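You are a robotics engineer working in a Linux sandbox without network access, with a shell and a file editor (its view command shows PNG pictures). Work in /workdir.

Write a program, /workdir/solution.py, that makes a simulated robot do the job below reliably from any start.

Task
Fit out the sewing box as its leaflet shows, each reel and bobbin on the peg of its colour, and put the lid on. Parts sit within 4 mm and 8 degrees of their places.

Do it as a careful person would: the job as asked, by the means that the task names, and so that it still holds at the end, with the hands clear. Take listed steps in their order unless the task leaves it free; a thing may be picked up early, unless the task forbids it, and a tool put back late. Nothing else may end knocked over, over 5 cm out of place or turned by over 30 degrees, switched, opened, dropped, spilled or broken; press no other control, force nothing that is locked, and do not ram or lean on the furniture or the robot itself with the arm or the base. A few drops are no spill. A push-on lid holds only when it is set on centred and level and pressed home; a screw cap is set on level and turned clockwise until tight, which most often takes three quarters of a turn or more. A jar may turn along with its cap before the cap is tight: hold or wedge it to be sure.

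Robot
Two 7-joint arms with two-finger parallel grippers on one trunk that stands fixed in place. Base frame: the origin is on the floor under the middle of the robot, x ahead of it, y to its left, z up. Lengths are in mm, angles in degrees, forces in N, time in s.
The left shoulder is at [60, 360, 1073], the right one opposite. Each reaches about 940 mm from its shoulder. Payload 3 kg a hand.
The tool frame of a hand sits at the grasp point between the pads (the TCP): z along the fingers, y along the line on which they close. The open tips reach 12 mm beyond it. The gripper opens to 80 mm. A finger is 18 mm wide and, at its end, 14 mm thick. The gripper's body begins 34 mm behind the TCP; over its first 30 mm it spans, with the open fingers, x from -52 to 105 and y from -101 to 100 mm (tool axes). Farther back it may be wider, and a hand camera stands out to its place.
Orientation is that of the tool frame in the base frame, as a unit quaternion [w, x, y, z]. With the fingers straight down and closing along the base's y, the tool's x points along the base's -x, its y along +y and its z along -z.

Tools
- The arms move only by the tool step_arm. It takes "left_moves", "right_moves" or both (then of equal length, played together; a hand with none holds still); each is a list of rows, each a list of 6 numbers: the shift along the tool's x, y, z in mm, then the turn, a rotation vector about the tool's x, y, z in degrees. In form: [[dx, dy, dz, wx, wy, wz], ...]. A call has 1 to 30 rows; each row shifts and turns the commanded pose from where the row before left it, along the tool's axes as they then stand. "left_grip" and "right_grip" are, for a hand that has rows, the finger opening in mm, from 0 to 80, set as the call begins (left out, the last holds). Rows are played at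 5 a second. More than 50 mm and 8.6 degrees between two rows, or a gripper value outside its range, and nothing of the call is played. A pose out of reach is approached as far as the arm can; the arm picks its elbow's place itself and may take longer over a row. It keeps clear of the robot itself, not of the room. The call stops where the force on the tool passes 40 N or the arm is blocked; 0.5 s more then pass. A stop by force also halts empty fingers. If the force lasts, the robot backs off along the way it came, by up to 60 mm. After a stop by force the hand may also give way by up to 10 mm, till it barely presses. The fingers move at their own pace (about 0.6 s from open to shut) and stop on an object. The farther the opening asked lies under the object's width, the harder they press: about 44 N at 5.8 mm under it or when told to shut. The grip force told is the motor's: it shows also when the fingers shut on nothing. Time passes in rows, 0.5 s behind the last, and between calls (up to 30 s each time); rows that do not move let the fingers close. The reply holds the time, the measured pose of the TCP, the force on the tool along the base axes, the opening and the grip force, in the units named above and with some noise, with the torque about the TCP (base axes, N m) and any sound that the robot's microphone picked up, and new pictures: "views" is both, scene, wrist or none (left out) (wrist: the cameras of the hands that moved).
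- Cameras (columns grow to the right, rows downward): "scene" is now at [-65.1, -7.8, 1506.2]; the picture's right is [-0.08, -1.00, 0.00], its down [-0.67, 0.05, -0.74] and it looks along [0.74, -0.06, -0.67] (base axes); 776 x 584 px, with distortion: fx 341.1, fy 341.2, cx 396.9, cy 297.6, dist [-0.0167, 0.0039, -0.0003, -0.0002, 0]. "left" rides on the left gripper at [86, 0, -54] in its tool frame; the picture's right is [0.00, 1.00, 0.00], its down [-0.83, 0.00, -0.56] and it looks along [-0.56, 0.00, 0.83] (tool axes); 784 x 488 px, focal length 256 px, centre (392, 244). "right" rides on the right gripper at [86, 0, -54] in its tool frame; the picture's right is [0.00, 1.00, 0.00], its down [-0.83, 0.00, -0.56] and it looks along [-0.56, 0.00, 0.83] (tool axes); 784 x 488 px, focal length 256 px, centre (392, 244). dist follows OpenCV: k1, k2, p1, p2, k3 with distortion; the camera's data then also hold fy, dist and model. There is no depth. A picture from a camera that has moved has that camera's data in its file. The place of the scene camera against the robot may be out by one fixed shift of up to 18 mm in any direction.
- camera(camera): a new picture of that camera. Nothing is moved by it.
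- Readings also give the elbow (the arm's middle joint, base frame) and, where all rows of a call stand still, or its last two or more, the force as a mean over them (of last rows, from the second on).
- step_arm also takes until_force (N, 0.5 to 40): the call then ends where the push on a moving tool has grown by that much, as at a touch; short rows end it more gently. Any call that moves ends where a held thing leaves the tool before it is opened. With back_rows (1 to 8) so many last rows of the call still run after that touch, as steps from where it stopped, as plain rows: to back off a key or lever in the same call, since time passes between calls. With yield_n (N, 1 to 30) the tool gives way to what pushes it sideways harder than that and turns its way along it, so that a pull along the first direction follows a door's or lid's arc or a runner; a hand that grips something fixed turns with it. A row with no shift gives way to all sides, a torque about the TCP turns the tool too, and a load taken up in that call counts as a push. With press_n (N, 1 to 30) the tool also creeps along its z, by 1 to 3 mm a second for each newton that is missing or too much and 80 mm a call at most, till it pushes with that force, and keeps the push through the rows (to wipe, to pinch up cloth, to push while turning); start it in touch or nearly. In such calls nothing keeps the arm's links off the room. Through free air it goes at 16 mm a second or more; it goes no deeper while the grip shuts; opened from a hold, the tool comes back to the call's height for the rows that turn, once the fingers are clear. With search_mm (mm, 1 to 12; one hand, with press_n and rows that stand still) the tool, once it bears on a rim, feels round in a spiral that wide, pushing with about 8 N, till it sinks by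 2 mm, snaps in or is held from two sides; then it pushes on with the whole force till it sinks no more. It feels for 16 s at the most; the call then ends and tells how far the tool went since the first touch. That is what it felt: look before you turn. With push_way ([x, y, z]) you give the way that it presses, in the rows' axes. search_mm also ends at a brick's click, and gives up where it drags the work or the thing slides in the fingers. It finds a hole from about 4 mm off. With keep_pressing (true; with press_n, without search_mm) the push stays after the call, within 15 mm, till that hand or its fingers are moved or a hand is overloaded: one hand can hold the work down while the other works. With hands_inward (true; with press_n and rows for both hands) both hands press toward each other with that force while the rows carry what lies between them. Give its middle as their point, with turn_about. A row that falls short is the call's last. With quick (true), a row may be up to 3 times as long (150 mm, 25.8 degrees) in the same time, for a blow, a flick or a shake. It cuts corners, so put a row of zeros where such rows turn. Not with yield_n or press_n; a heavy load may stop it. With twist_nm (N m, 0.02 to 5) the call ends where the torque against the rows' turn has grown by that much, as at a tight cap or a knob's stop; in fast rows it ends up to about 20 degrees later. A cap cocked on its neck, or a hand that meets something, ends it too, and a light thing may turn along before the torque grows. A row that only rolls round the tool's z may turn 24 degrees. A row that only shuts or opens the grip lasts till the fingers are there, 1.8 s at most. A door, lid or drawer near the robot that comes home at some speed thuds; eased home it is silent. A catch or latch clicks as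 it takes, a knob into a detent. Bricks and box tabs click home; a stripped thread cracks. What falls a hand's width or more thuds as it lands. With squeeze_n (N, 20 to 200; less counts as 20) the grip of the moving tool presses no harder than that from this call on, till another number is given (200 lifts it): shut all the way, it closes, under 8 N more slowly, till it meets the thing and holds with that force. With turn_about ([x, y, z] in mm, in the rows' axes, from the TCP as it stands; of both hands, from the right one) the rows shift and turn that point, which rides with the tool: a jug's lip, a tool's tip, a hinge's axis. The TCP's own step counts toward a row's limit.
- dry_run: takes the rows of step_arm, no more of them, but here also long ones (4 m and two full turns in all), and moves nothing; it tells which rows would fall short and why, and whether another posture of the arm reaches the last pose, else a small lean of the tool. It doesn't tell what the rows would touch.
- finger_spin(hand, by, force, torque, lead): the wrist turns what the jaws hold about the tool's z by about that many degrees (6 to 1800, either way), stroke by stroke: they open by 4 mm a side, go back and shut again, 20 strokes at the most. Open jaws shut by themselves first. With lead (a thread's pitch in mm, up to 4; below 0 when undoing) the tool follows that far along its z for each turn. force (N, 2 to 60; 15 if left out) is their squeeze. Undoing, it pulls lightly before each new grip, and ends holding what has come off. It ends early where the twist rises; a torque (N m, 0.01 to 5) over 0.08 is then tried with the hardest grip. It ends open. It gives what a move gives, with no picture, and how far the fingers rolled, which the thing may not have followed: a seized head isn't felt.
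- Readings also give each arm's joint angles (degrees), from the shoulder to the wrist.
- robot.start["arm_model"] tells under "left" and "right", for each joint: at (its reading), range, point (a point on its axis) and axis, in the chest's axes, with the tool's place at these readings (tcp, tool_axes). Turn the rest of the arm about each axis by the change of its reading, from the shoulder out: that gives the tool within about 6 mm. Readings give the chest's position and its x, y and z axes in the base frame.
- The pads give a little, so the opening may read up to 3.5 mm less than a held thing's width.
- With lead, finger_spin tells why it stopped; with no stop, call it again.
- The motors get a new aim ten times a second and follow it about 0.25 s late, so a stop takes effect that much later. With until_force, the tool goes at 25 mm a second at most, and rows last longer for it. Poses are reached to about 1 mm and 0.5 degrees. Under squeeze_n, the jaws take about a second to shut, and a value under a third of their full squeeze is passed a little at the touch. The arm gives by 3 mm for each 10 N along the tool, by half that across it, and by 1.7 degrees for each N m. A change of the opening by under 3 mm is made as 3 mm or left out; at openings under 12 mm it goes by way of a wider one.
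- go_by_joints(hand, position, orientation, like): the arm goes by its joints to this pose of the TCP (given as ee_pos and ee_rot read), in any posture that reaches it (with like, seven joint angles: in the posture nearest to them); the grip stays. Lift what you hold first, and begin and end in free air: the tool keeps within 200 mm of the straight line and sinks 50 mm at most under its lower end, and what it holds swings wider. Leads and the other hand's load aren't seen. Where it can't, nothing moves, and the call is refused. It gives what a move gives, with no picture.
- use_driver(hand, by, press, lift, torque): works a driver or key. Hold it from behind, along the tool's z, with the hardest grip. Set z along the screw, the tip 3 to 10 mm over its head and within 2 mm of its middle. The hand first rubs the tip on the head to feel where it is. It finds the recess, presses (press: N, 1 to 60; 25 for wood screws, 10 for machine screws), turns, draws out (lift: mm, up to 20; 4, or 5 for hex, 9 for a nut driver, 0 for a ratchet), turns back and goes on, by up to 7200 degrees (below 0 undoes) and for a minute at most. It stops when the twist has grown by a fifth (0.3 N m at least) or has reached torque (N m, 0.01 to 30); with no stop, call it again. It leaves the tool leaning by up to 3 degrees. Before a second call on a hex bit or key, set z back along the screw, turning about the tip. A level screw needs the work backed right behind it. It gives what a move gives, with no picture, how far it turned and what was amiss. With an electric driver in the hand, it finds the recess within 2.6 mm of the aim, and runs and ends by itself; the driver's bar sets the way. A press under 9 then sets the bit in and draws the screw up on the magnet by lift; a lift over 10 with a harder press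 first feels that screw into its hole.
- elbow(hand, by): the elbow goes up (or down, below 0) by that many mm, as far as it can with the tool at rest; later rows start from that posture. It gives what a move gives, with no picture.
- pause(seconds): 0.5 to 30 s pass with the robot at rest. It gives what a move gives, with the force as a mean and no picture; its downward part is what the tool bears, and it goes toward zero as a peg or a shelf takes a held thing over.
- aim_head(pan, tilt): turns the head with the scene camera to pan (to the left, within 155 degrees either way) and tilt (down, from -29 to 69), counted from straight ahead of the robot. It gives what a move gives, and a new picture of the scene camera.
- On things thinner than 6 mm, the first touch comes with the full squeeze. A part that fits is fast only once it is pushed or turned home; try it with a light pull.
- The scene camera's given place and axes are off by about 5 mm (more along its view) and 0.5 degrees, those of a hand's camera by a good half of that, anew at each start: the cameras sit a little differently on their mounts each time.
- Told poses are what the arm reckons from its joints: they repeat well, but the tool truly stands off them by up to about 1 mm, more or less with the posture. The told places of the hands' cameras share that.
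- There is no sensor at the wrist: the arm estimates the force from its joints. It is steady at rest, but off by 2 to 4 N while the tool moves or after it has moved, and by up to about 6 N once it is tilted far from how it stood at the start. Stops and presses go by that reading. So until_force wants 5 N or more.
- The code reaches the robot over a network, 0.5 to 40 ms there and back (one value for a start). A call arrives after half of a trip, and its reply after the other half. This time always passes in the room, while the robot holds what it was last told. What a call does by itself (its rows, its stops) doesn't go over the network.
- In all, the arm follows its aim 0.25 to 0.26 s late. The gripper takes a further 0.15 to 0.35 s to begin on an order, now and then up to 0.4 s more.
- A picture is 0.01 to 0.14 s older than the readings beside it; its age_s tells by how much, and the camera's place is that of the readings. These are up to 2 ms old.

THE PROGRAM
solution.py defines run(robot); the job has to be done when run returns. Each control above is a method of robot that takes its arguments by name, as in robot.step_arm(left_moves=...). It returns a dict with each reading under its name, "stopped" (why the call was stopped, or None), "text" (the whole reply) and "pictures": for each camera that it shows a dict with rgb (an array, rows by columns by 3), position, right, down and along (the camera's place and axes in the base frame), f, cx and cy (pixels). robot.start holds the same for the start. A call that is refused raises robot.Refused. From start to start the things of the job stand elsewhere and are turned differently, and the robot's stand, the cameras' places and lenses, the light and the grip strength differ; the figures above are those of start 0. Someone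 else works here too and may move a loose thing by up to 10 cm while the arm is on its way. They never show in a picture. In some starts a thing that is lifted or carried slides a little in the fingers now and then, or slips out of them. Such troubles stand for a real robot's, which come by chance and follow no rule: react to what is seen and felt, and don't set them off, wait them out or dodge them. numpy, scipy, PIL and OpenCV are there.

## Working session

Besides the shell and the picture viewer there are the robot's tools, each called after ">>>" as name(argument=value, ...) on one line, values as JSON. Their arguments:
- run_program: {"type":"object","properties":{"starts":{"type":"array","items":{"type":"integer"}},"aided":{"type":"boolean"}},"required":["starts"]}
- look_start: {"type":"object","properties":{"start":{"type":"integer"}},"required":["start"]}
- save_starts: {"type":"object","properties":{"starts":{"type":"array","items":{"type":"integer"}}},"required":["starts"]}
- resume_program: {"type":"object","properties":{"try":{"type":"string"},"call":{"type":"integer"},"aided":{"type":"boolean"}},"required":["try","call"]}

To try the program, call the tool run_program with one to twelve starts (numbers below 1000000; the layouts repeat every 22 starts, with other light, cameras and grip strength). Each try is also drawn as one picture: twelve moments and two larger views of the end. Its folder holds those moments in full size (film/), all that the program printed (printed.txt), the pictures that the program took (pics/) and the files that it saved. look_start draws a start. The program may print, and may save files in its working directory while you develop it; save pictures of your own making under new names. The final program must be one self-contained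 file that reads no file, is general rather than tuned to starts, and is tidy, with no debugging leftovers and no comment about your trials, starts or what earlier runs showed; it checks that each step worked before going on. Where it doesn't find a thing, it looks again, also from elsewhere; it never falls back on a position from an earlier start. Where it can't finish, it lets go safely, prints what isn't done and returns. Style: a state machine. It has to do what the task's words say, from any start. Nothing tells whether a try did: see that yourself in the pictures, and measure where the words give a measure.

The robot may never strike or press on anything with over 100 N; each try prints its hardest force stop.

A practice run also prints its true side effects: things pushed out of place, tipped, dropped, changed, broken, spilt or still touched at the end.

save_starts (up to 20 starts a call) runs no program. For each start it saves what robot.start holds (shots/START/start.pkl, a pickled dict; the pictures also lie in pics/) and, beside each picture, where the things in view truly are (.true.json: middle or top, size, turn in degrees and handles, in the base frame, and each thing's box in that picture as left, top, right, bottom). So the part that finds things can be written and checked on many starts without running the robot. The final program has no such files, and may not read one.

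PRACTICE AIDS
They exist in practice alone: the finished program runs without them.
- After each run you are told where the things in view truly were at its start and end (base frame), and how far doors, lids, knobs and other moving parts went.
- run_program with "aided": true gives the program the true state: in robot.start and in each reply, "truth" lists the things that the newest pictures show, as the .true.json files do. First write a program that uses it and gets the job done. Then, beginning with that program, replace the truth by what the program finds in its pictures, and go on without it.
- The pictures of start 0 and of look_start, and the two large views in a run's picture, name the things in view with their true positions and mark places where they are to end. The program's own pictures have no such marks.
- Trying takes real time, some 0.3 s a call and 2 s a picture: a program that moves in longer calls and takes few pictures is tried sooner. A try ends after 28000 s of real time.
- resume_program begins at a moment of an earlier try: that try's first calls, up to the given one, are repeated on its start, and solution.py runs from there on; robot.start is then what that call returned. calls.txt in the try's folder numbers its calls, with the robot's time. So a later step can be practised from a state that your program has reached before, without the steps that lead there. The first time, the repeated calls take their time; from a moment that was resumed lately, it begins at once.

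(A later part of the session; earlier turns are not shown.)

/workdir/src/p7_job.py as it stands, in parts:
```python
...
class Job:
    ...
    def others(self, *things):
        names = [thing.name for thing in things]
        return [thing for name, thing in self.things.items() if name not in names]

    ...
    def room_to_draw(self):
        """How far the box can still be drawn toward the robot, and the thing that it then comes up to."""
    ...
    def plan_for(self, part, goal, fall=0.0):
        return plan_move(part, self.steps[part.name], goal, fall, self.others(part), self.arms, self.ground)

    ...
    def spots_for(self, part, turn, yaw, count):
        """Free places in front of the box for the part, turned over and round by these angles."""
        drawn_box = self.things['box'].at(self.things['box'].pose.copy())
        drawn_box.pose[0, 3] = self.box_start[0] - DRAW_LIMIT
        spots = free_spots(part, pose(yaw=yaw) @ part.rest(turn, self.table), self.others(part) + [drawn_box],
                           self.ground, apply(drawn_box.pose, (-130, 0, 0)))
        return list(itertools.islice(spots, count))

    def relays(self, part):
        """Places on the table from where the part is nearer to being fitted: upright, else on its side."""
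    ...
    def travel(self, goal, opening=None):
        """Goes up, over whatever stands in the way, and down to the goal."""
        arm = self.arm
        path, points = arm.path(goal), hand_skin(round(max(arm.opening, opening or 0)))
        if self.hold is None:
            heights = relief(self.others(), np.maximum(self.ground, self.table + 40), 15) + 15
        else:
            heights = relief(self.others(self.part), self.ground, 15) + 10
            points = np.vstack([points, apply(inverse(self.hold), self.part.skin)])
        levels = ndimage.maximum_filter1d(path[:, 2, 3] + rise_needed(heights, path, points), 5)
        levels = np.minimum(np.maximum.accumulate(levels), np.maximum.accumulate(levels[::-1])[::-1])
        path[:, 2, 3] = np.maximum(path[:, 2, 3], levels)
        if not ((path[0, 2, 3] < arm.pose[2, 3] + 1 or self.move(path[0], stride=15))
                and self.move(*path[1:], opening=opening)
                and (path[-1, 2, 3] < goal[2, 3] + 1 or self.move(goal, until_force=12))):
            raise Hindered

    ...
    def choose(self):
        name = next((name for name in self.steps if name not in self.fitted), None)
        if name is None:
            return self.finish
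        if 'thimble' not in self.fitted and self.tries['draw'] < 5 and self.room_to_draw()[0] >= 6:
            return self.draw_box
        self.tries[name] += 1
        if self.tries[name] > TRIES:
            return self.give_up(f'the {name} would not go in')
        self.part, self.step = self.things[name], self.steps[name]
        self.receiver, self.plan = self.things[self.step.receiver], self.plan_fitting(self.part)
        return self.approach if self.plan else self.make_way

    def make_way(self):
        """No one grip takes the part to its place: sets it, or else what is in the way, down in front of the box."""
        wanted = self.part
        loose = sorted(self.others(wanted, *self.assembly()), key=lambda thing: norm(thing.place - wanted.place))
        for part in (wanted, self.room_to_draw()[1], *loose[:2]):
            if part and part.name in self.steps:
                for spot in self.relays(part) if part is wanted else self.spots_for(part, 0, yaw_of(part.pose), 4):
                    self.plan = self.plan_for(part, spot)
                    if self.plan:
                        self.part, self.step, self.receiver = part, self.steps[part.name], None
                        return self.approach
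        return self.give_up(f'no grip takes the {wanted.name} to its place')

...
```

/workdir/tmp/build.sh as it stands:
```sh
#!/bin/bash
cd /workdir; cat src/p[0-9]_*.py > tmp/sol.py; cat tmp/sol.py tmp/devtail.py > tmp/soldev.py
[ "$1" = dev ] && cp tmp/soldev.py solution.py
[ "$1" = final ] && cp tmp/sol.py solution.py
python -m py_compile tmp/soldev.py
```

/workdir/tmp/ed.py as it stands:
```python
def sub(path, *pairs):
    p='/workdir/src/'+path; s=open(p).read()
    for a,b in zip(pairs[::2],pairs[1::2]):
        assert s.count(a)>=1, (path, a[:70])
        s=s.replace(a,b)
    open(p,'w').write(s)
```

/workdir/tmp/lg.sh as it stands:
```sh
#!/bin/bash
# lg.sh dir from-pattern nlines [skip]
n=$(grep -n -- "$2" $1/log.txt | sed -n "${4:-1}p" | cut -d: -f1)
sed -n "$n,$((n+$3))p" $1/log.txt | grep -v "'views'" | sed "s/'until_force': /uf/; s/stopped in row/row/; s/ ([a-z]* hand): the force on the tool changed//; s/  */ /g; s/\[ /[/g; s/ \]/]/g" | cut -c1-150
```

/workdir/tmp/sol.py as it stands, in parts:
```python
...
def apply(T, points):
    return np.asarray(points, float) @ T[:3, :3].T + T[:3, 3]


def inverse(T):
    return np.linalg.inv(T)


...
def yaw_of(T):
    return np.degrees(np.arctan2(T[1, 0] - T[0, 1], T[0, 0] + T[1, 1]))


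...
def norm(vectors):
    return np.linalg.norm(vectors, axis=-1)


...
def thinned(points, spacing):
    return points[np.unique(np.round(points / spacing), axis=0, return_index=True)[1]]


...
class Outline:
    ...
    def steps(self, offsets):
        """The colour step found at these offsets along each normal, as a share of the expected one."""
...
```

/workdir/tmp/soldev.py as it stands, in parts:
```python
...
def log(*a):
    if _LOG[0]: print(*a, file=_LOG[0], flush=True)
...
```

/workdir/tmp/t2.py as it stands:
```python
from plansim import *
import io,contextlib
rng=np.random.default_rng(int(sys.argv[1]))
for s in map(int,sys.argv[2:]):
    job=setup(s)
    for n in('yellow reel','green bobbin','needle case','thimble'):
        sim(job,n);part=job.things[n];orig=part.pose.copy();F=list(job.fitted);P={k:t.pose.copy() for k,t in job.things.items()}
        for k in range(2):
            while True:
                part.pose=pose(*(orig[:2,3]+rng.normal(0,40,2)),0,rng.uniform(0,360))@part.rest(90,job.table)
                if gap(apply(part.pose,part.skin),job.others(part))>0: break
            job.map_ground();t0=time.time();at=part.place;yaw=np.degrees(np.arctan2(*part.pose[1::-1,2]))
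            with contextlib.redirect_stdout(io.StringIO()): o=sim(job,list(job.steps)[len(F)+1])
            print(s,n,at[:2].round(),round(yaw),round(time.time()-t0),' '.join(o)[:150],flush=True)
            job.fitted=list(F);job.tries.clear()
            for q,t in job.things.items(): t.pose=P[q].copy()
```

```bash
cd /workdir/tmp; python - <<'E'
from ed import sub
sub('p7_job.py',"apply(inverse(self.hold), self.part.skin)","apply(inverse(self.hold), thinned(self.part.skin, 5))")
E
./build.sh dev; (timeout 550 python t2.py 1 0 2 4 6 > t2a.txt & timeout 550 python t2.py 2 1 3 5 7 > t2b.txt; wait); cat t2a.txt t2b.txt
```

```text
0 yellow reel [ 646. -148.] 152 0 yr:l18/-45/45^26
0 yellow reel [ 677. -161.] -162 0 yr:r15/-40/50^20
0 green bobbin [ 633. -185.] -166 0 gb:r18/-40/50^1
0 green bobbin [ 592. -193.] 109 0 gb:r18/-30/60^1
0 needle case [ 801. -356.] 145 0 nc:r11/-50/40
0 needle case [ 746. -367.] -90 16 RELAY nc:r4/-10/-10 nc:r18/30/-60
0 thimble [ 801. -234.] -7 8 RELAY t:r3/0/0 t:l15/-40/50^6
0 thimble [ 704. -361.] -165 9 RELAY t:r3/0/0 t:l15/-40/50^6
2 yellow reel [ 650. -157.] -11 0 yr:r35/-45/45^26
2 yellow reel [662. -81.] -136 0 yr:l27/-35/55^11
2 green bobbin [674. -29.] -30 202 PULL14 RELAY tm:r0/-10/-10 RELAY tm:r0/-10/-10 RELAY tm:r0/-10/-10 RELAY tm:r0/-10/-10 RELAY tm:r0/-10/-10 RELAY tm:r0/-10/-10 RELAY tm:r0/-10/-10 REL
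2 green bobbin [ 662. -114.] -58 42 PULL15 RELAY bb:r0/0/0 RELAY bb:l0/0/0 RELAY bb:l0/0/0 RELAY bb:l0/0/0 RELAY bb:l0/0/0 RELAY bb:l0/0/0 RELAY bb:l0/0/0 RELAY bb:l0/0/0 RELAY bb:l0/0/0
2 needle case [ 784. -354.] -89 2 RELAY nc:r5/10/10 nc:r17/30/-60
2 needle case [ 767. -334.] -114 2 RELAY nc:r4/-10/-10 nc:r17/30/-60
2 thimble [ 685. -328.] -71 3 RELAY t:r3/0/0 t:l11/-35/55^3
2 thimble [ 652. -260.] -52 3 RELAY t:r3/0/0 t:l11/-35/55^3
4 yellow reel [670. -77.] -128 0 yr:l15/-45/45^13
4 yellow reel [ 643. -123.] 101 0 PULL10 yr:l19/30/-60^27
4 green bobbin [ 729. -222.] -70 0 gb:r14/-50/40^6
4 green bobbin [ 682. -222.] 174 0 gb:r16/-50/40^6
4 needle case [ 794. -362.] -148 3 RELAY nc:r4/-10/-10 nc:r18/30/-60
4 needle case [ 816. -294.] -29 3 RELAY nc:r4/0/0 nc:r18/30/-60
4 thimble [ 624. -181.] -122 4 RELAY t:r3/0/0 t:l11/-35/55^3
4 thimble [ 714. -169.] 76 4 RELAY t:r3/0/0 t:l11/-35/55^3
6 yellow reel [529. -47.] -63 0 yr:l17/-35/55^21
6 yellow reel [552. -82.] 114 0 yr:r17/-40/50^24
6 green bobbin [ 672. -166.] 143 1 RELAY gb:r4/-5/-5 gb:r16/-45/45^5
6 green bobbin [ 649. -212.] 152 0 gb:r13/-50/40^6
6 needle case [ 694. -334.] 137 0 nc:r15/35/-55
6 needle case [ 727. -315.] 155 0 nc:r15/35/-55
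6 thimble [ 747. -224.] -68 10 RELAY tm:r0/-10/-10 RELAY t:r3/-0/0 t:l19/-45/45
6 thimble [ 652. -148.] 92 2 RELAY t:r4/-5/-5 t:l28/-45/45^8
1 yellow reel [ 612. -119.] -67 10 RELAY yr:l3/-10/-10 yr:l31/-30/60^10
1 yellow reel [506. -26.] -98 0 yr:l14/-40/50^19
1 green bobbin [ 561. -136.] 99 0 gb:r18/-30/60^0
1 green bobbin [ 552. -128.] 54 0 gb:r13/-45/45^5
1 needle case [ 793. -362.] 152 3 RELAY nc:r11/35/-55 nc:r0/5/5
1 needle case [ 802. -308.] -114 7 RELAY nc:r8/-10/-10 nc:r21/30/-60
1 thimble [ 774. -358.] 125 4 RELAY t:r3/0/0 t:l11/-40/50^2
1 thimble [ 777. -309.] -81 5 RELAY t:r3/0/-0 t:l11/-40/50^2
3 yellow reel [ 867. -248.] -115 5 RELAY yr:r11/15/15 yr:l39/30/-60^27!
3 yellow reel [ 863. -245.] 146 24 RELAY bt:r1/-25/-25 yr:r32/-35/55^25!
3 green bobbin [633. -98.] -50 5 RELAY gb:l3/-5/-5 gb:r16/-45/45^5
3 green bobbin [ 623. -123.] -139 6 RELAY gb:r3/-5/-5 gb:r16/-45/45^5
3 needle case [ 762. -366.] -111 9 RELAY nc:r4/-10/-10 RELAY nc:r10/30/-60 nc:r1/5/5
3 needle case [ 832. -332.] 78 14 RELAY nc:r4/0/0 RELAY nc:r10/30/-60 nc:r1/5/5
3 thimble [ 692. -225.] -107 10 RELAY t:r3/0/0 t:l15/-35/55^8
3 thimble [ 710. -264.] -59 10 RELAY t:r3/0/0 t:l15/-35/55^8
5 yellow reel [ 602. -120.] -60 7 RELAY yr:l3/-10/-10 yr:l31/-30/60^10
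5 yellow reel [ 674. -145.] -138 0 yr:r19/30/-60^25
5 green bobbin [ 627. -241.] 82 0 gb:r21/-35/55
5 green bobbin [ 701. -176.] 15 4 RELAY gb:r3/-5/-5 gb:r16/-45/45^5
5 needle case [ 816. -382.] -78 9 RELAY nc:r15/-20/-20 RELAY nc:r10/30/-60 nc:r0/5/5
5 needle case [ 823. -385.] 4 8 RELAY nc:r4/0/0 RELAY nc:r10/30/-60 nc:r0/5/5
5 thimble [ 737. -292.] -7 11 RELAY t:r3/0/0 t:l15/-35/55^8
5 thimble [ 740. -243.] 18 6 RELAY t:r3/0/0 t:l15/-35/55^8
7 yellow reel [ 583. -128.] -172 13 RELAY yr:l3/-10/-10 yr:l19/30/-60^27
7 yellow reel [ 579. -112.] 76 0 yr:l16/30/-60^25
7 green bobbin [ 580. -216.] -139 5 RELAY gb:r3/-5/-5 gb:r16/-45/45^5
7 green bobbin [ 597. -167.] -14 0 gb:r13/-50/40^6
7 needle case [ 833. -260.] -157 0 nc:r17/35/-55
7 needle case [ 845. -396.] -35 7 RELAY nc:r5/-10/-10 RELAY nc:r10/30/-60 nc:r1/5/5
7 thimble [ 698. -248.] 19 4 RELAY t:r3/0/0 t:l12/-35/55^8
7 thimble [ 738. -217.] 31 5 RELAY t:r4/0/0 t:l12/-35/55^8
```

```bash
cd /workdir/tmp; python - <<'E'
from ed import sub
sub('p7_job.py',
"""        if 'thimble' not in self.fitted and self.tries['draw'] < 5 and self.room_to_draw()[0] >= 6:
            return self.draw_box
""","""        all_upright = all(thing.upright for thing in self.others())
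        if 'thimble' not in self.fitted and all_upright and self.tries['draw'] < 5 and self.room_to_draw()[0] >= 6:
            return self.draw_box
""",
"""        for part in (wanted, self.room_to_draw()[1], *loose[:2]):
            if part and part.name in self.steps:
                for spot in self.relays(part) if part is wanted else self.spots_for(part, 0, yaw_of(part.pose), 4):
                    self.plan = self.plan_for(part, spot)
                    if self.plan:
                        self.part, self.step, self.receiver = part, self.steps[part.name], None
                        return self.approach
""","""        near = [thing for thing in loose if norm(thing.place - wanted.place) < 120]
        for part in (wanted, *[self.room_to_draw()[1]] * wanted.upright, *near):
            if part and part.name in self.steps and (part is wanted or not self.tries[part.name, wanted.name]):
                for spot in self.relays(part) if part is wanted else self.spots_for(part, 0, yaw_of(part.pose), 4):
                    self.plan = self.plan_for(part, spot)
                    if self.plan:
                        self.tries[part.name, wanted.name] += 1
                        self.part, self.step, self.receiver = part, self.steps[part.name], None
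                        return self.approach
""")
E
./build.sh dev; timeout 500 python plansim.py $(seq 0 21) | grep -c FAIL
```

```text
0
Traceback (most recent call last):
  File "/workdir/tmp/plansim.py", line 26, in <module>
    t0=time.time();o=sim(setup(s))
                     ~~~^^^^^^^^^^
  File "/workdir/tmp/plansim.py", line 17, in sim
    if st.__name__=='make_way': st=st();out.append('RELAY')
                                   ~~^^
  File "/workdir/tmp/sol.py", line 1214, in make_way
    for part in (wanted, *[self.room_to_draw()[1]] * wanted.upright, *near):
                          ~~~~~~~~~~~~~~~~~~~~~~~~~^~~~~~~~~~~~~~~~
TypeError: can't multiply sequence by non-int of type 'numpy.bool'
```

>>> run_program(starts=[25,31,37,38,39,40,41,42,43,44,45,51])

```text
start 25: the simulator could not run this start; take another

start 31: the program ran to its end; ended at 1085 s after 461 calls; force stops 0; side effects: none; picture: runs/016_start31/film.png
truly, at the start (base frame, mm): long divider middle [681.0, 236.0, 755.0], turned -111.0 degrees; short divider middle [618.0, 261.0, 755.0], turned -111.0 degrees; short divider middle [649.0, 248.0, 755.0], turned -111.0 degrees; peg rack middle [630.0, -5.0, 773.0], turned -101.0 degrees; cotton reel middle [590.0, -236.0, 758.0], turned 74.0 degrees; plastic bobbin middle [683.0, -313.0, 746.0], turned 80.0 degrees; cotton reel middle [691.0, -170.0, 758.0], turned 94.0 degrees; plastic bobbin middle [592.0, -362.0, 746.0], turned 76.0 degrees; cotton reel middle [773.0, -391.0, 758.0], turned 67.0 degrees; plastic bobbin middle [592.0, -153.0, 746.0], turned 57.0 degrees; cotton reel middle [682.0, -257.0, 758.0], turned 115.0 degrees; plastic bobbin middle [577.0, -309.0, 746.0], turned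 88.0 degrees; brass thimble middle [844.0, -292.0, 751.0], turned 121.0 degrees; needle case middle [738.0, -298.0, 768.0], turned 94.0 degrees; felt pincushion middle [941.0, -303.0, 758.0], turned -65.0 degrees; round tape measure middle [773.0, -222.0, 750.0], turned -109.0 degrees
truly, at the end (base frame, mm): long divider middle [775.0, -10.0, 759.0], turned 90.0 degrees; short divider middle [742.0, -48.0, 759.0], turned 0.0 degrees; short divider middle [742.0, 29.0, 759.0], turned 0.0 degrees; peg rack middle [805.0, -9.0, 781.0], turned -90.0 degrees; cotton reel middle [805.0, 54.0, 780.0], turned 104.0 degrees; plastic bobbin middle [806.0, 55.0, 804.0], turned 81.0 degrees; cotton reel middle [805.0, 22.0, 780.0], turned 105.0 degrees; plastic bobbin middle [806.0, 23.0, 804.0], turned -145.0 degrees; cotton reel middle [805.0, -41.0, 780.0], turned 88.0 degrees; plastic bobbin middle [805.0, -41.0, 804.0], turned 47.0 degrees; cotton reel middle [805.0, -73.0, 780.0], turned 136.0 degrees; plastic bobbin middle [805.0, -73.0, 804.0], turned 98.0 degrees; brass thimble middle [806.0, 86.0, 787.0], turned 130.0 degrees; needle case middle [804.0, -105.0, 780.0], turned 114.0 degrees; felt pincushion middle [941.0, -303.0, 758.0], turned -65.0 degrees; round tape measure middle [773.0, -222.0, 750.0], turned -109.0 degrees
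Stopped, the pincushion would not go in. Not done: pincushion, tape measure, button tin, lid.

start 37: the program ran to its end; ended at 947 s after 454 calls; force stops 0; side effects: none; picture: runs/016_start37/film.png
truly, at the start (base frame, mm): long divider middle [656.0, 188.0, 755.0], turned -82.0 degrees; short divider middle [588.0, 179.0, 755.0], turned -82.0 degrees; short divider middle [622.0, 184.0, 755.0], turned -82.0 degrees; peg rack middle [647.0, -136.0, 773.0], turned -62.0 degrees; cotton reel middle [591.0, -293.0, 758.0], turned 78.0 degrees; plastic bobbin middle [693.0, -422.0, 746.0], turned 109.0 degrees; cotton reel middle [700.0, -287.0, 758.0], turned 99.0 degrees; plastic bobbin middle [632.0, -458.0, 746.0], turned 95.0 degrees; cotton reel middle [689.0, -469.0, 758.0], turned 79.0 degrees; plastic bobbin middle [645.0, -342.0, 746.0], turned 123.0 degrees; cotton reel middle [690.0, -373.0, 758.0], turned 90.0 degrees; plastic bobbin middle [747.0, -411.0, 746.0], turned 86.0 degrees; brass thimble middle [854.0, -342.0, 751.0], turned 83.0 degrees; needle case middle [785.0, -420.0, 768.0], turned 74.0 degrees; felt pincushion middle [864.0, -401.0, 758.0], turned -75.0 degrees; round tape measure middle [778.0, -295.0, 750.0], turned -62.0 degrees
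truly, at the end (base frame, mm): long divider middle [777.0, -108.0, 759.0], turned -89.0 degrees; short divider middle [745.0, -147.0, 759.0], turned 1.0 degrees; short divider middle [744.0, -71.0, 759.0], turned 1.0 degrees; peg rack middle [809.0, -108.0, 781.0], turned -89.0 degrees; cotton reel middle [808.0, -43.0, 780.0], turned 97.0 degrees; plastic bobbin middle [807.0, -44.0, 804.0], turned 111.0 degrees; cotton reel middle [808.0, -76.0, 780.0], turned 119.0 degrees; plastic bobbin middle [808.0, -76.0, 804.0], turned 127.0 degrees; cotton reel middle [810.0, -140.0, 780.0], turned 159.0 degrees; plastic bobbin middle [810.0, -140.0, 804.0], turned 134.0 degrees; cotton reel middle [811.0, -172.0, 780.0], turned 141.0 degrees; plastic bobbin middle [810.0, -172.0, 804.0], turned 147.0 degrees; brass thimble middle [807.0, -13.0, 787.0], turned 171.0 degrees; needle case middle [811.0, -204.0, 780.0], turned 105.0 degrees; felt pincushion middle [736.0, -32.0, 766.0], turned -155.0 degrees; round tape measure middle [736.0, -110.0, 758.0], turned -89.0 degrees

start 38: the simulator could not run this start; take another

start 39: the program ran to its end; ended at 1804 s after 825 calls; force stops 0; side effects: none; picture: runs/016_start39/film.png
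truly, at the start (base frame, mm): long divider middle [702.0, 255.0, 755.0], turned -73.0 degrees; short divider middle [636.0, 235.0, 755.0], turned -73.0 degrees; short divider middle [669.0, 245.0, 755.0], turned -73.0 degrees; peg rack middle [646.0, -40.0, 773.0], turned -104.0 degrees; cotton reel middle [702.0, -282.0, 758.0], turned 98.0 degrees; plastic bobbin middle [590.0, -222.0, 746.0], turned 109.0 degrees; cotton reel middle [749.0, -160.0, 758.0], turned 90.0 degrees; plastic bobbin middle [764.0, -423.0, 746.0], turned 60.0 degrees; cotton reel middle [585.0, -277.0, 758.0], turned 58.0 degrees; plastic bobbin middle [630.0, -212.0, 746.0], turned 78.0 degrees; cotton reel middle [720.0, -208.0, 758.0], turned 99.0 degrees; plastic bobbin middle [640.0, -354.0, 746.0], turned 68.0 degrees; brass thimble middle [681.0, -200.0, 751.0], turned 98.0 degrees; needle case middle [726.0, -327.0, 768.0], turned 93.0 degrees; felt pincushion middle [873.0, -319.0, 758.0], turned -131.0 degrees; round tape measure middle [786.0, -225.0, 750.0], turned -91.0 degrees
truly, at the end (base frame, mm): long divider middle [776.0, -4.0, 759.0], turned -93.0 degrees; short divider middle [742.0, -41.0, 759.0], turned -3.0 degrees; short divider middle [745.0, 36.0, 759.0], turned -3.0 degrees; peg rack middle [808.0, -6.0, 781.0], turned -93.0 degrees; cotton reel middle [811.0, 58.0, 780.0], turned 135.0 degrees; plastic bobbin middle [811.0, 58.0, 804.0], turned 86.0 degrees; cotton reel middle [809.0, 27.0, 780.0], turned 77.0 degrees; plastic bobbin middle [809.0, 26.0, 804.0], turned 148.0 degrees; cotton reel middle [807.0, -38.0, 780.0], turned 65.0 degrees; plastic bobbin middle [607.0, -267.0, 746.0], turned 79.0 degrees; cotton reel middle [805.0, -70.0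, 780.0], turned 127.0 degrees; plastic bobbin middle [805.0, -70.0, 804.0], turned 85.0 degrees; brass thimble middle [812.0, 89.0, 787.0], turned 104.0 degrees; needle case middle [804.0, -102.0, 780.0], turned 110.0 degrees; felt pincushion middle [737.0, 69.0, 766.0], turned -123.0 degrees; round tape measure middle [737.0, -11.0, 758.0], turned -93.0 degrees
Stopped, the lid would not go in. Not done: lid.

start 40: the program ran to its end; ended at 813 s after 386 calls; force stops 0; side effects: none; picture: runs/016_start40/film.png
truly, at the start (base frame, mm): long divider middle [695.0, 240.0, 755.0], turned -74.0 degrees; short divider middle [630.0, 222.0, 755.0], turned -74.0 degrees; short divider middle [663.0, 231.0, 755.0], turned -74.0 degrees; peg rack middle [647.0, -39.0, 773.0], turned -88.0 degrees; cotton reel middle [718.0, -294.0, 758.0], turned 77.0 degrees; plastic bobbin middle [581.0, -246.0, 746.0], turned 85.0 degrees; cotton reel middle [678.0, -181.0, 758.0], turned 87.0 degrees; plastic bobbin middle [726.0, -434.0, 746.0], turned 76.0 degrees; cotton reel middle [678.0, -399.0, 758.0], turned 101.0 degrees; plastic bobbin middle [634.0, -237.0, 746.0], turned 63.0 degrees; cotton reel middle [769.0, -164.0, 758.0], turned 100.0 degrees; plastic bobbin middle [673.0, -283.0, 746.0], turned 73.0 degrees; brass thimble middle [788.0, -307.0, 751.0], turned 94.0 degrees; needle case middle [717.0, -353.0, 768.0], turned 111.0 degrees; felt pincushion middle [862.0, -332.0, 758.0], turned -126.0 degrees; round tape measure middle [778.0, -226.0, 750.0], turned -104.0 degrees
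truly, at the end (base frame, mm): long divider middle [778.0, -4.0, 759.0], turned -87.0 degrees; short divider middle [747.0, -45.0, 759.0], turned 4.0 degrees; short divider middle [743.0, 32.0, 759.0], turned 3.0 degrees; peg rack middle [810.0, -4.0, 781.0], turned -87.0 degrees; cotton reel middle [807.0, 60.0, 780.0], turned -179.0 degrees; plastic bobbin middle [806.0, 61.0, 804.0], turned 99.0 degrees; cotton reel middle [808.0, 28.0, 780.0], turned 91.0 degrees; plastic bobbin middle [808.0, 29.0, 804.0], turned -161.0 degrees; cotton reel middle [812.0, -35.0, 780.0], turned 124.0 degrees; plastic bobbin middle [812.0, -36.0, 804.0], turned 65.0 degrees; cotton reel middle [814.0, -67.0, 780.0], turned 112.0 degrees; plastic bobbin middle [813.0, -68.0, 804.0], turned 66.0 degrees; brass thimble middle [788.0, -307.0, 751.0], turned 94.0 degrees; needle case middle [815.0, -100.0, 780.0], turned 134.0 degrees; felt pincushion middle [862.0, -332.0, 758.0], turned -126.0 degrees; round tape measure middle [778.0, -226.0, 750.0], turned -104.0 degrees
CRASH , line 1399, in advance
    return state()
  File "solution.py", line 1214, in make_way
    for part in (wanted, *[self.room_to_draw()[1]] * wanted.upright, *near):
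                          ~~~~~~~~~~~~~~~~~~~~~~~~~^~~~~~~~~~~~~~~~
TypeError: can't multiply sequence by non-int of type 'numpy.bool'

start 41: the simulator could not run this start; take another

start 42: the simulator could not run this start; take another

start 43: the program did not end by itself; ended at 344 s after 157 calls; force stops 0; side effects: none; picture: runs/016_start43/film.png
truly, at the start (base frame, mm): long divider middle [671.0, 252.0, 755.0], turned -104.0 degrees; short divider middle [605.0, 268.0, 755.0], turned -104.0 degrees; short divider middle [638.0, 260.0, 755.0], turned -104.0 degrees; peg rack middle [626.0, -26.0, 773.0], turned -73.0 degrees; cotton reel middle [830.0, -329.0, 758.0], turned 56.0 degrees; plastic bobbin middle [722.0, -171.0, 746.0], turned 76.0 degrees; cotton reel middle [668.0, -188.0, 758.0], turned 90.0 degrees; plastic bobbin middle [664.0, -260.0, 746.0], turned 87.0 degrees; cotton reel middle [686.0, -381.0, 758.0], turned 55.0 degrees; plastic bobbin middle [616.0, -205.0, 746.0], turned 76.0 degrees; cotton reel middle [734.0, -218.0, 758.0], turned 119.0 degrees; plastic bobbin middle [593.0, -276.0, 746.0], turned 116.0 degrees; brass thimble middle [720.0, -275.0, 751.0], turned 74.0 degrees; needle case middle [769.0, -331.0, 768.0], turned 86.0 degrees; felt pincushion middle [947.0, -320.0, 758.0], turned -93.0 degrees; round tape measure middle [805.0, -216.0, 750.0], turned -108.0 degrees
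truly, at the end (base frame, mm): long divider middle [776.0, -9.0, 759.0], turned -90.0 degrees; short divider middle [744.0, -47.0, 759.0], turned 0.0 degrees; short divider middle [743.0, 29.0, 759.0], turned 0.0 degrees; peg rack middle [587.0, -64.0, 754.0], turned -75.0 degrees; cotton reel middle [830.0, -329.0, 758.0], turned 56.0 degrees; plastic bobbin middle [722.0, -171.0, 746.0], turned 76.0 degrees; cotton reel middle [668.0, -188.0, 758.0], turned 90.0 degrees; plastic bobbin middle [664.0, -260.0, 746.0], turned 87.0 degrees; cotton reel middle [686.0, -381.0, 758.0], turned 55.0 degrees; plastic bobbin middle [616.0, -205.0, 746.0], turned 76.0 degrees; cotton reel middle [734.0, -218.0, 758.0], turned 119.0 degrees; plastic bobbin middle [593.0, -276.0, 746.0], turned 116.0 degrees; brass thimble middle [720.0, -275.0, 751.0], turned 74.0 degrees; needle case middle [769.0, -331.0, 768.0], turned 86.0 degrees; felt pincushion middle [947.0, -320.0, 758.0], turned -93.0 degrees; round tape measure middle [805.0, -216.0, 750.0], turned -108.0 degrees

start 44: the program ran to its end; ended at 968 s after 454 calls; force stops 0; side effects: none; picture: runs/016_start44/film.png
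truly, at the start (base frame, mm): long divider middle [701.0, 200.0, 755.0], turned -87.0 degrees; short divider middle [633.0, 196.0, 755.0], turned -87.0 degrees; short divider middle [667.0, 198.0, 755.0], turned -87.0 degrees; peg rack middle [640.0, -37.0, 773.0], turned -89.0 degrees; cotton reel middle [835.0, -348.0, 758.0], turned 84.0 degrees; plastic bobbin middle [597.0, -234.0, 746.0], turned 128.0 degrees; cotton reel middle [698.0, -186.0, 758.0], turned 100.0 degrees; plastic bobbin middle [638.0, -382.0, 746.0], turned 62.0 degrees; cotton reel middle [717.0, -343.0, 758.0], turned 64.0 degrees; plastic bobbin middle [621.0, -188.0, 746.0], turned 79.0 degrees; cotton reel middle [688.0, -283.0, 758.0], turned 83.0 degrees; plastic bobbin middle [632.0, -330.0, 746.0], turned 64.0 degrees; brass thimble middle [811.0, -287.0, 751.0], turned 53.0 degrees; needle case middle [776.0, -358.0, 768.0], turned 65.0 degrees; felt pincushion middle [899.0, -289.0, 758.0], turned -93.0 degrees; round tape measure middle [762.0, -202.0, 750.0], turned -78.0 degrees
truly, at the end (base frame, mm): long divider middle [776.0, -9.0, 759.0], turned -90.0 degrees; short divider middle [743.0, -48.0, 759.0], turned 0.0 degrees; short divider middle [743.0, 29.0, 759.0], turned 0.0 degrees; peg rack middle [808.0, -9.0, 781.0], turned -90.0 degrees; cotton reel middle [809.0, 55.0, 780.0], turned 114.0 degrees; plastic bobbin middle [808.0, 55.0, 804.0], turned 149.0 degrees; cotton reel middle [808.0, 24.0, 780.0], turned 61.0 degrees; plastic bobbin middle [808.0, 23.0, 804.0], turned -168.0 degrees; cotton reel middle [808.0, -40.0, 780.0], turned 74.0 degrees; plastic bobbin middle [808.0, -40.0, 804.0], turned 78.0 degrees; cotton reel middle [808.0, -72.0, 780.0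], turned 105.0 degrees; plastic bobbin middle [807.0, -73.0, 804.0], turned 83.0 degrees; brass thimble middle [807.0, 87.0, 787.0], turned 62.0 degrees; needle case middle [807.0, -105.0, 780.0], turned 84.0 degrees; felt pincushion middle [738.0, 66.0, 766.0], turned -113.0 degrees; round tape measure middle [736.0, -9.0, 758.0], turned -90.0 degrees

start 45: the program did not end by itself; ended at 331 s after 170 calls; force stops 0; side effects: sb reel yellow is still touched; picture: runs/016_start45/film.png
truly, at the start (base frame, mm): long divider middle [711.0, 246.0, 755.0], turned -87.0 degrees; short divider middle [643.0, 243.0, 755.0], turned -87.0 degrees; short divider middle [677.0, 245.0, 755.0], turned -87.0 degrees; peg rack middle [665.0, -30.0, 773.0], turned -94.0 degrees; cotton reel middle [720.0, -288.0, 758.0], turned 113.0 degrees; plastic bobbin middle [589.0, -206.0, 746.0], turned 82.0 degrees; cotton reel middle [603.0, -99.0, 758.0], turned 61.0 degrees; plastic bobbin middle [628.0, -365.0, 746.0], turned 64.0 degrees; cotton reel middle [733.0, -380.0, 758.0], turned 117.0 degrees; plastic bobbin middle [572.0, -168.0, 746.0], turned 91.0 degrees; cotton reel middle [671.0, -252.0, 758.0], turned 100.0 degrees; plastic bobbin middle [650.0, -300.0, 746.0], turned 124.0 degrees; brass thimble middle [768.0, -323.0, 751.0], turned 114.0 degrees; needle case middle [804.0, -330.0, 768.0], turned 89.0 degrees; felt pincushion middle [922.0, -319.0, 758.0], turned -121.0 degrees; round tape measure middle [765.0, -221.0, 750.0], turned -105.0 degrees
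truly, at the end (base frame, mm): long divider middle [778.0, -9.0, 759.0], turned -90.0 degrees; short divider middle [745.0, -47.0, 759.0], turned 0.0 degrees; short divider middle [745.0, 30.0, 759.0], turned 0.0 degrees; peg rack middle [809.0, -9.0, 781.0], turned -90.0 degrees; cotton reel middle [809.0, 56.0, 780.0], turned 124.0 degrees; plastic bobbin middle [589.0, -206.0, 746.0], turned 82.0 degrees; cotton reel middle [811.0, 22.0, 871.0], turned 81.0 degrees; plastic bobbin middle [628.0, -365.0, 746.0], turned 64.0 degrees; cotton reel middle [733.0, -380.0, 758.0], turned 117.0 degrees; plastic bobbin middle [572.0, -168.0, 746.0], turned 91.0 degrees; cotton reel middle [671.0, -252.0, 758.0], turned 100.0 degrees; plastic bobbin middle [650.0, -300.0, 746.0], turned 124.0 degrees; brass thimble middle [768.0, -323.0, 751.0], turned 114.0 degrees; needle case middle [804.0, -330.0, 768.0], turned 89.0 degrees; felt pincushion middle [922.0, -319.0, 758.0], turned -121.0 degrees; round tape measure middle [765.0, -221.0, 750.0], turned -105.0 degrees

start 51: the program ran to its end; ended at 182 s after 93 calls; force stops 0; side effects: none; picture: runs/016_start51/film.png
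truly, at the start (base frame, mm): long divider middle [714.0, 262.0, 755.0], turned -93.0 degrees; short divider middle [646.0, 266.0, 755.0], turned -93.0 degrees; short divider middle [680.0, 264.0, 755.0], turned -93.0 degrees; peg rack middle [667.0, 33.0, 773.0], turned -91.0 degrees; cotton reel middle [707.0, -288.0, 758.0], turned 105.0 degrees; plastic bobbin middle [653.0, -231.0, 746.0], turned 59.0 degrees; cotton reel middle [576.0, -95.0, 758.0], turned 81.0 degrees; plastic bobbin middle [652.0, -347.0, 746.0], turned 127.0 degrees; cotton reel middle [704.0, -383.0, 758.0], turned 52.0 degrees; plastic bobbin middle [606.0, -182.0, 746.0], turned 120.0 degrees; cotton reel middle [698.0, -217.0, 758.0], turned 92.0 degrees; plastic bobbin middle [603.0, -297.0, 746.0], turned 56.0 degrees; brass thimble middle [775.0, -283.0, 751.0], turned 75.0 degrees; needle case middle [805.0, -357.0, 768.0], turned 82.0 degrees; felt pincushion middle [885.0, -285.0, 758.0], turned -126.0 degrees; round tape measure middle [779.0, -200.0, 750.0], turned -78.0 degrees
truly, at the end (base frame, mm): long divider middle [781.0, -10.0, 759.0], turned -90.0 degrees; short divider middle [674.0, 180.0, 742.0], turned -50.0 degrees; short divider middle [748.0, 28.0, 759.0], turned 0.0 degrees; peg rack middle [667.0, 33.0, 773.0], turned -91.0 degrees; cotton reel middle [707.0, -288.0, 758.0], turned 105.0 degrees; plastic bobbin middle [653.0, -231.0, 746.0], turned 59.0 degrees; cotton reel middle [576.0, -95.0, 758.0], turned 81.0 degrees; plastic bobbin middle [652.0, -347.0, 746.0], turned 127.0 degrees; cotton reel middle [704.0, -383.0, 758.0], turned 52.0 degrees; plastic bobbin middle [606.0, -182.0, 746.0], turned 120.0 degrees; cotton reel middle [698.0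, -217.0, 758.0], turned 92.0 degrees; plastic bobbin middle [603.0, -297.0, 746.0], turned 56.0 degrees; brass thimble middle [775.0, -283.0, 751.0], turned 75.0 degrees; needle case middle [805.0, -357.0, 768.0], turned 82.0 degrees; felt pincushion middle [885.0, -285.0, 758.0], turned -126.0 degrees; round tape measure middle [779.0, -200.0, 750.0], turned -78.0 degrees
CRASH , line 1399, in advance
    return state()
  File "solution.py", line 1214, in make_way
    for part in (wanted, *[self.room_to_draw()[1]] * wanted.upright, *near):
                          ~~~~~~~~~~~~~~~~~~~~~~~~~^~~~~~~~~~~~~~~~
TypeError: can't multiply sequence by non-int of type 'numpy.bool'
```

```bash
cd /workdir; ls -la --time-style=full-iso runs/016_start*/log.txt | awk '{print substr($7,1,8),$9}'; ls runs | grep 016; for s in 43 45; do cat runs/016_start$s/printed.txt | tail -5; tail -3 runs/016_start$s/log.txt | cut -c1-200; done; free -m; dmesg 2>/dev/null | tail -5; cat > tmp/st.sh <<'E'
#!/bin/bash
# st.sh run : unusual state sequences
for d in /workdir/runs/$1_start*; do [ -f $d/log.txt ] || continue; echo "== $d $(grep -c 'left the tool' $d/log.txt) slips, $(grep -c OUT_OF $d/log.txt) oor; $(tail -1 $d/log.txt | cut -c1-150)"; grep "STATE" $d/log.txt | awk '{printf "%s ", $2; if($2=="choose") printf "[%s %s %s]\n",$3,$4,$5}' | grep -v "^approach grasp carry align insert release check accept choose\|^survey\|^draw_box choose\|^finish" | sed 's/approach grasp carry/AGC/g; s/align insert/AI/g; s/release check/RC/g; s/search_again/SEARCH/g; s/ choose//' | uniq -c | cut -c5-; done
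E
chmod +x tmp/st.sh; tmp/st.sh 016
```

```text
20:12:10 runs/016_start25/log.txt
20:37:24 runs/016_start31/log.txt
20:37:02 runs/016_start37/log.txt
20:24:29 runs/016_start38/log.txt
20:54:21 runs/016_start39/log.txt
20:33:22 runs/016_start40/log.txt
20:24:26 runs/016_start41/log.txt
20:12:01 runs/016_start42/log.txt
20:06:35 runs/016_start43/log.txt
20:37:10 runs/016_start44/log.txt
20:05:48 runs/016_start45/log.txt
20:04:27 runs/016_start51/log.txt
016_start25
016_start31
016_start37
016_start38
016_start39
016_start40
016_start41
016_start42
016_start43
016_start44
016_start45
016_start51
  #157 r 1 {'views': 'wrist'} t344 [560.4, -200.3, 899.6] F [-1.5, 0.9, -1.1] o 79.9  
    fit box [115, 117, 113, 153] sup 0.83 at [763.44  -9.76 741.96] d [ 0.01 -0.16 -0.04] [ 0.  0. -0.]
    fit rack [115, 117, 113, 153] sup 0.04 at [805.85 -10.14 748.8 ] d [-1.6  -0.68 -1.16] [ 0.04  0.09 -0.1 ]
    fit yellow reel [168] sup 0.70 at [602.13 -97.93 740.96] d [-0.06  0.15 -0.26] [0.31 0.02 0.  ]
STATE carry yellow reel
  #169 l 5  t328 [601.4, -98.5, 784.1] F [0.5, -1.0, -2.3] o 24.1  
               total        used        free      shared  buff/cache   available
Mem:            3984         336        3531          13         342        3648
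Swap:              0           0           0
== /workdir/runs/016_start25 0 slips, 0 oor;   #241 r 1 {'views': 'wrist'} t443 [810.3, 25.0, 884.1] F [3.1, 0.2, -3.5] o 24.4  
  1 AGC AI AI put_back carry AI RC [second short divider]
  1 approach SEARCH [rack  ]
  1 AGC align 
== /workdir/runs/016_start31 0 slips, 0 oor; END 14 {'pincushion': 11}
 10 approach back_off SEARCH [pincushion  ]
== /workdir/runs/016_start37 0 slips, 0 oor; END 18 {'draw': 2, 'red reel': 2}
  1 approach SEARCH [red reel ]
== /workdir/runs/016_start38 0 slips, 0 oor; STATE choose yellow bobbin
  1 AGC AI RC SEARCH accept [rack  ]
  4 approach back_off SEARCH [yellow bobbin ]
== /workdir/runs/016_start39 0 slips, 0 oor; END 17 {'draw': 2, 'lid': 11}
  1 approach SEARCH accept [green bobbin ]
  8 AGC AI RC SEARCH [lid  ]
  2 AGC AI AI put_back carry AI RC [lid  ]
== /workdir/runs/016_start40 0 slips, 0 oor; 
  1 AGC AI AI RC SEARCH accept [rack  ]
  1 approach back_off SEARCH [red reel ]
  1 make_way 
== /workdir/runs/016_start41 0 slips, 0 oor; STATE choose needle case
  1 approach back_off SEARCH accept [green bobbin ]
== /workdir/runs/016_start42 0 slips, 0 oor; STATE choose green reel
  1 approach SEARCH [rack  ]
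== /workdir/runs/016_start43 1 slips, 0 oor;     fit rack [115, 117, 113, 153] sup 0.04 at [805.85 -10.14 748.8 ] d [-1.6  -0.68 -1.16] [ 0.04  0.09 -0.1 ]
  1 AGC back_off SEARCH 
== /workdir/runs/016_start44 0 slips, 0 oor; END 18 {'draw': 2}
== /workdir/runs/016_start45 0 slips, 0 oor;   #169 l 5  t328 [601.4, -98.5, 784.1] F [0.5, -1.0, -2.3] o 24.1  
  1 approach SEARCH [rack  ]
  1 AGC 
== /workdir/runs/016_start51 1 slips, 0 oor; 
  1 AGC back_off SEARCH [second short divider]
  1 make_way 
```

```bash
cd /workdir; L=tmp/lg.sh; $L runs/016_start31 "STATE approach pincushion" 14;  $L runs/016_start38 "STATE approach yellow bobbin" 12; $L runs/016_start40 "STATE approach red reel" 12; $L runs/016_start41 "STATE approach green bobbin" 22; $L runs/016_start39 "STATE approach green bobbin" 18;  $L runs/016_start37 "STATE approach red reel" 6
```

```text
STATE approach pincushion
 plan right cost 10.9 fall 12.8 pick [170. -45.] 709 place [149.69 -45.] 676 hold [0. 0. 31.] open 63 to box
 #342 r 29 {'right_grip': 63.0} t764 [942.0, -300.9, 851.7] F [-2.0, 0.6, -3.6] o 63.0 
 fit pincushion [343] sup 0.82 at [940.49 -302.84 740.17] d [-0.46 -0.84 0.] [0. 0. -0.]
 #344 r 4 {uf10} t768 [940.9, -302.4, 791.9] F [-1.3, -0.4, -3.6] o 63.0 
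 fit pincushion [345] sup 0.37 at [940.93 -302.99 740.17] d [0.43 -0.15 0.] [0. 0. 0.]
STATE back_off pincushion
 #346 r 7 t771 [941.1, -302.3, 851.6] F [-1.8, 0.3, -3.6] o 63.0 
STATE search_again pincushion
 #347 r 30 {'right_grip': 80.0} t778 [730.3, -373.9, 900.5] F [0.2, 0.6, -0.5] o 80.0 
 #349 r 8 {'right_grip': 80.0} t782 [790.3, -303.2, 900.3] F [-0.4, 1.0, -1.1] o 80.0 
STATE approach yellow bobbin
 plan right cost 4.5 fall 0.0 pick [160. 30.] 600 place [72.62 30.] 697 hold [0. 0. 17.] open 30 to rack
 #260 l 23 {'left_grip': 80.0} t558 [649.8, 429.9, 1019.9] F [0.4, 0.5, 0.5] o 80.1 
 #261 r 0 {'hand': 'left', 'position': [650.0, 430.0, 1020.0], 'orientation': [0.0, 0.0, 1.0, 0.0], 'like': [0.0, 15.0, 0.0, 120.0, 0.0, 55.0, 0.0]} t
 #262 r 30 {'right_grip': 30.0} t566 [634.3, -348.1, 844.9] F [1.5, -0.3, 0.8] o 30.5 
 #263 r 2 {'right_grip': 30.0} t567 [633.7, -345.9, 838.7] F [0.5, -0.3, 1.1] o 30.5 
 fit yellow bobbin [264] sup 0.93 at [633.17 -345.45 741.97] d [0.45 -1.04 0.] [0. 0. -0.]
 #265 r 4 {uf10} t572 [633.3, -346.9, 769.5] F [1.8, -1.3, 1.6] o 30.5 
 fit yellow bobbin [266] sup 0.24 at [633.25 -345.38 741.97] d [0.08 0.07 0.] [0. 0. -0.]
STATE back_off yellow bobbin
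 #267 r 7 t575 [634.0, -346.9, 830.0] F [1.0, 1.2, 0.5] o 30.5 
STATE approach red reel
 plan right cost 6.9 fall 11.3 pick [-10. 30.] 513 place [53.51 30.] 702 hold [0. 0. 28.] open 34 to rack
 #160 r 20 {'right_grip': 34.0} t285 [718.0, -294.5, 849.3] F [1.0, 0.5, 0.8] o 33.8 
 fit red reel [161] sup 0.89 at [717.5 -293.66 741.69] d [-1.13 0.44 0.] [0. 0. 0.]
 #162 r 4 {uf10} t288 [717.5, -293.9, 794.1] F [1.7, 0.8, 0.6] o 33.8 
 fit red reel [163] sup 0.03 at [717.59 -293.62 741.69] d [0.09 0.04 0.] [0. 0. 0.]
STATE back_off red reel
 #164 r 8 t291 [716.9, -293.8, 854.0] F [0.2, 1.9, 0.1] o 33.8 
STATE search_again red reel
 #165 r 10 {'right_grip': 80.0} t294 [697.5, -363.0, 900.8] F [0.9, 0.1, 1.2] o 80.0 
STATE approach green bobbin
 plan right cost 1.6 fall 0.0 pick [60. 10.] 454 place [59.76 10.] 700 hold [0. 0. 15.5] open 30 to rack
 #263 r 17 {'right_grip': 30.0} t562 [586.8, -202.0, 837.3] F [1.7, -1.4, -0.9] o 30.2 
 fit green bobbin [264] sup 0.91 at [585.03 -201.94 740.84] d [-1.28 -0.27 0.] [0. 0. -0.]
 #265 r 4 {uf10} t567 [585.3, -202.0, 769.4] F [0.7, -1.0, 2.0] o 30.2 
 fit green bobbin [266] sup 0.00 at [585.03 -201.94 740.84] d [-0. -0. 0.] [0. 0. -0.]
STATE back_off green bobbin
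 #267 r 8 t571 [585.0, -202.1, 830.1] F [2.0, -0.8, -2.2] o 30.2 
STATE search_again green bobbin
 #268 r 7 {'right_grip': 80.0} t573 [580.0, -272.3, 900.4] F [-0.7, -1.2, -1.7] o 79.7 
 #270 r 8 {'right_grip': 80.0} t576 [640.2, -201.9, 900.1] F [2.9, -0.1, 1.0] o 79.7 
 #272 r 8 {'right_grip': 80.0} t580 [579.9, -131.8, 900.5] F [-0.1, -1.6, 0.3] o 79.7 
 fit rack [269] sup 0.97 at [808.11 -9.19 749.15] d [0.54 -0.46 0.56] [0. 0. 0.02]
 fit green bobbin [269] sup 0.53 at [808.04 -41.01 799.59] d [0.05 0.19 0.44] [-0.03 -0.03 -0.]
STATE accept green bobbin
STATE choose green bobbin
STATE approach blue bobbin
 plan right cost 1.2 fall 0.0 pick [50. 10.] 479 place [69.78 10.] 693 hold [0. 0. 15.5] open 30 to rack
STATE approach green bobbin
 plan right cost 1.7 fall 0.5 pick [60. 15.] 484 place [69.77 15.] 696 hold [0. 0. 15.5] open 30 to rack
 #272 r 17 {'right_grip': 30.0} t555 [631.2, -212.3, 837.0] F [-0.7, 1.4, -0.4] o 30.0 
 fit green bobbin [273] sup 0.00 at [630.36 -211.81 740.84] d [0. -0. 0.] [0. 0. -0.]
STATE search_again green bobbin
 #274 r 7 {'right_grip': 80.0} t558 [610.5, -282.3, 900.5] F [-1.0, 0.9, -1.5] o 79.6 
 #276 r 8 {'right_grip': 80.0} t562 [670.4, -211.6, 899.9] F [-0.8, -0.2, -0.3] o 79.6 
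 #278 r 8 {'right_grip': 80.0} t565 [611.2, -142.1, 900.2] F [-0.6, -0.2, -1.8] o 79.6 
 fit thimble [277, 279, 275] sup 0.99 at [680.75 -199.89 740.84] d [0.02 0.51 0.] [0. 0. 0.]
 fit rack [277, 279, 275] sup 0.91 at [809.81 -9.23 748.69] d [-0.03 -0.16 0.48] [0. 0. -0.07]
 fit green bobbin [277, 279, 275] sup 0.50 at [809.93 -41.53 799.13] d [0.28 -0.29 0.44] [-0.09 -0.12 -0.]
STATE accept green bobbin
STATE choose green bobbin
STATE approach blue bobbin
 plan right cost 1.2 fall 0.0 pick [50. 10.] 485 place [69.7 10.] 695 hold [0. 0. 15.5] open 30 to rack
STATE approach red reel
 plan right cost 1.3 fall 0.4 pick [50. 10.] 437 place [49.79 10.] 700 hold [0. 0. 28.] open 34 to rack
 #129 r 14 {'right_grip': 34.0} t244 [592.3, -292.7, 848.9] F [-0.2, -0.5, 0.8] o 34.3 
 fit red reel [130] sup 0.00 at [591.82 -292.89 740.35] d [-0.12 -0.11 0.] [0. 0. 0.]
STATE search_again red reel
 #131 r 6 {'right_grip': 80.0} t246 [580.1, -362.7, 899.7] F [-0.3, -0.7, 0.5] o 80.0 
```

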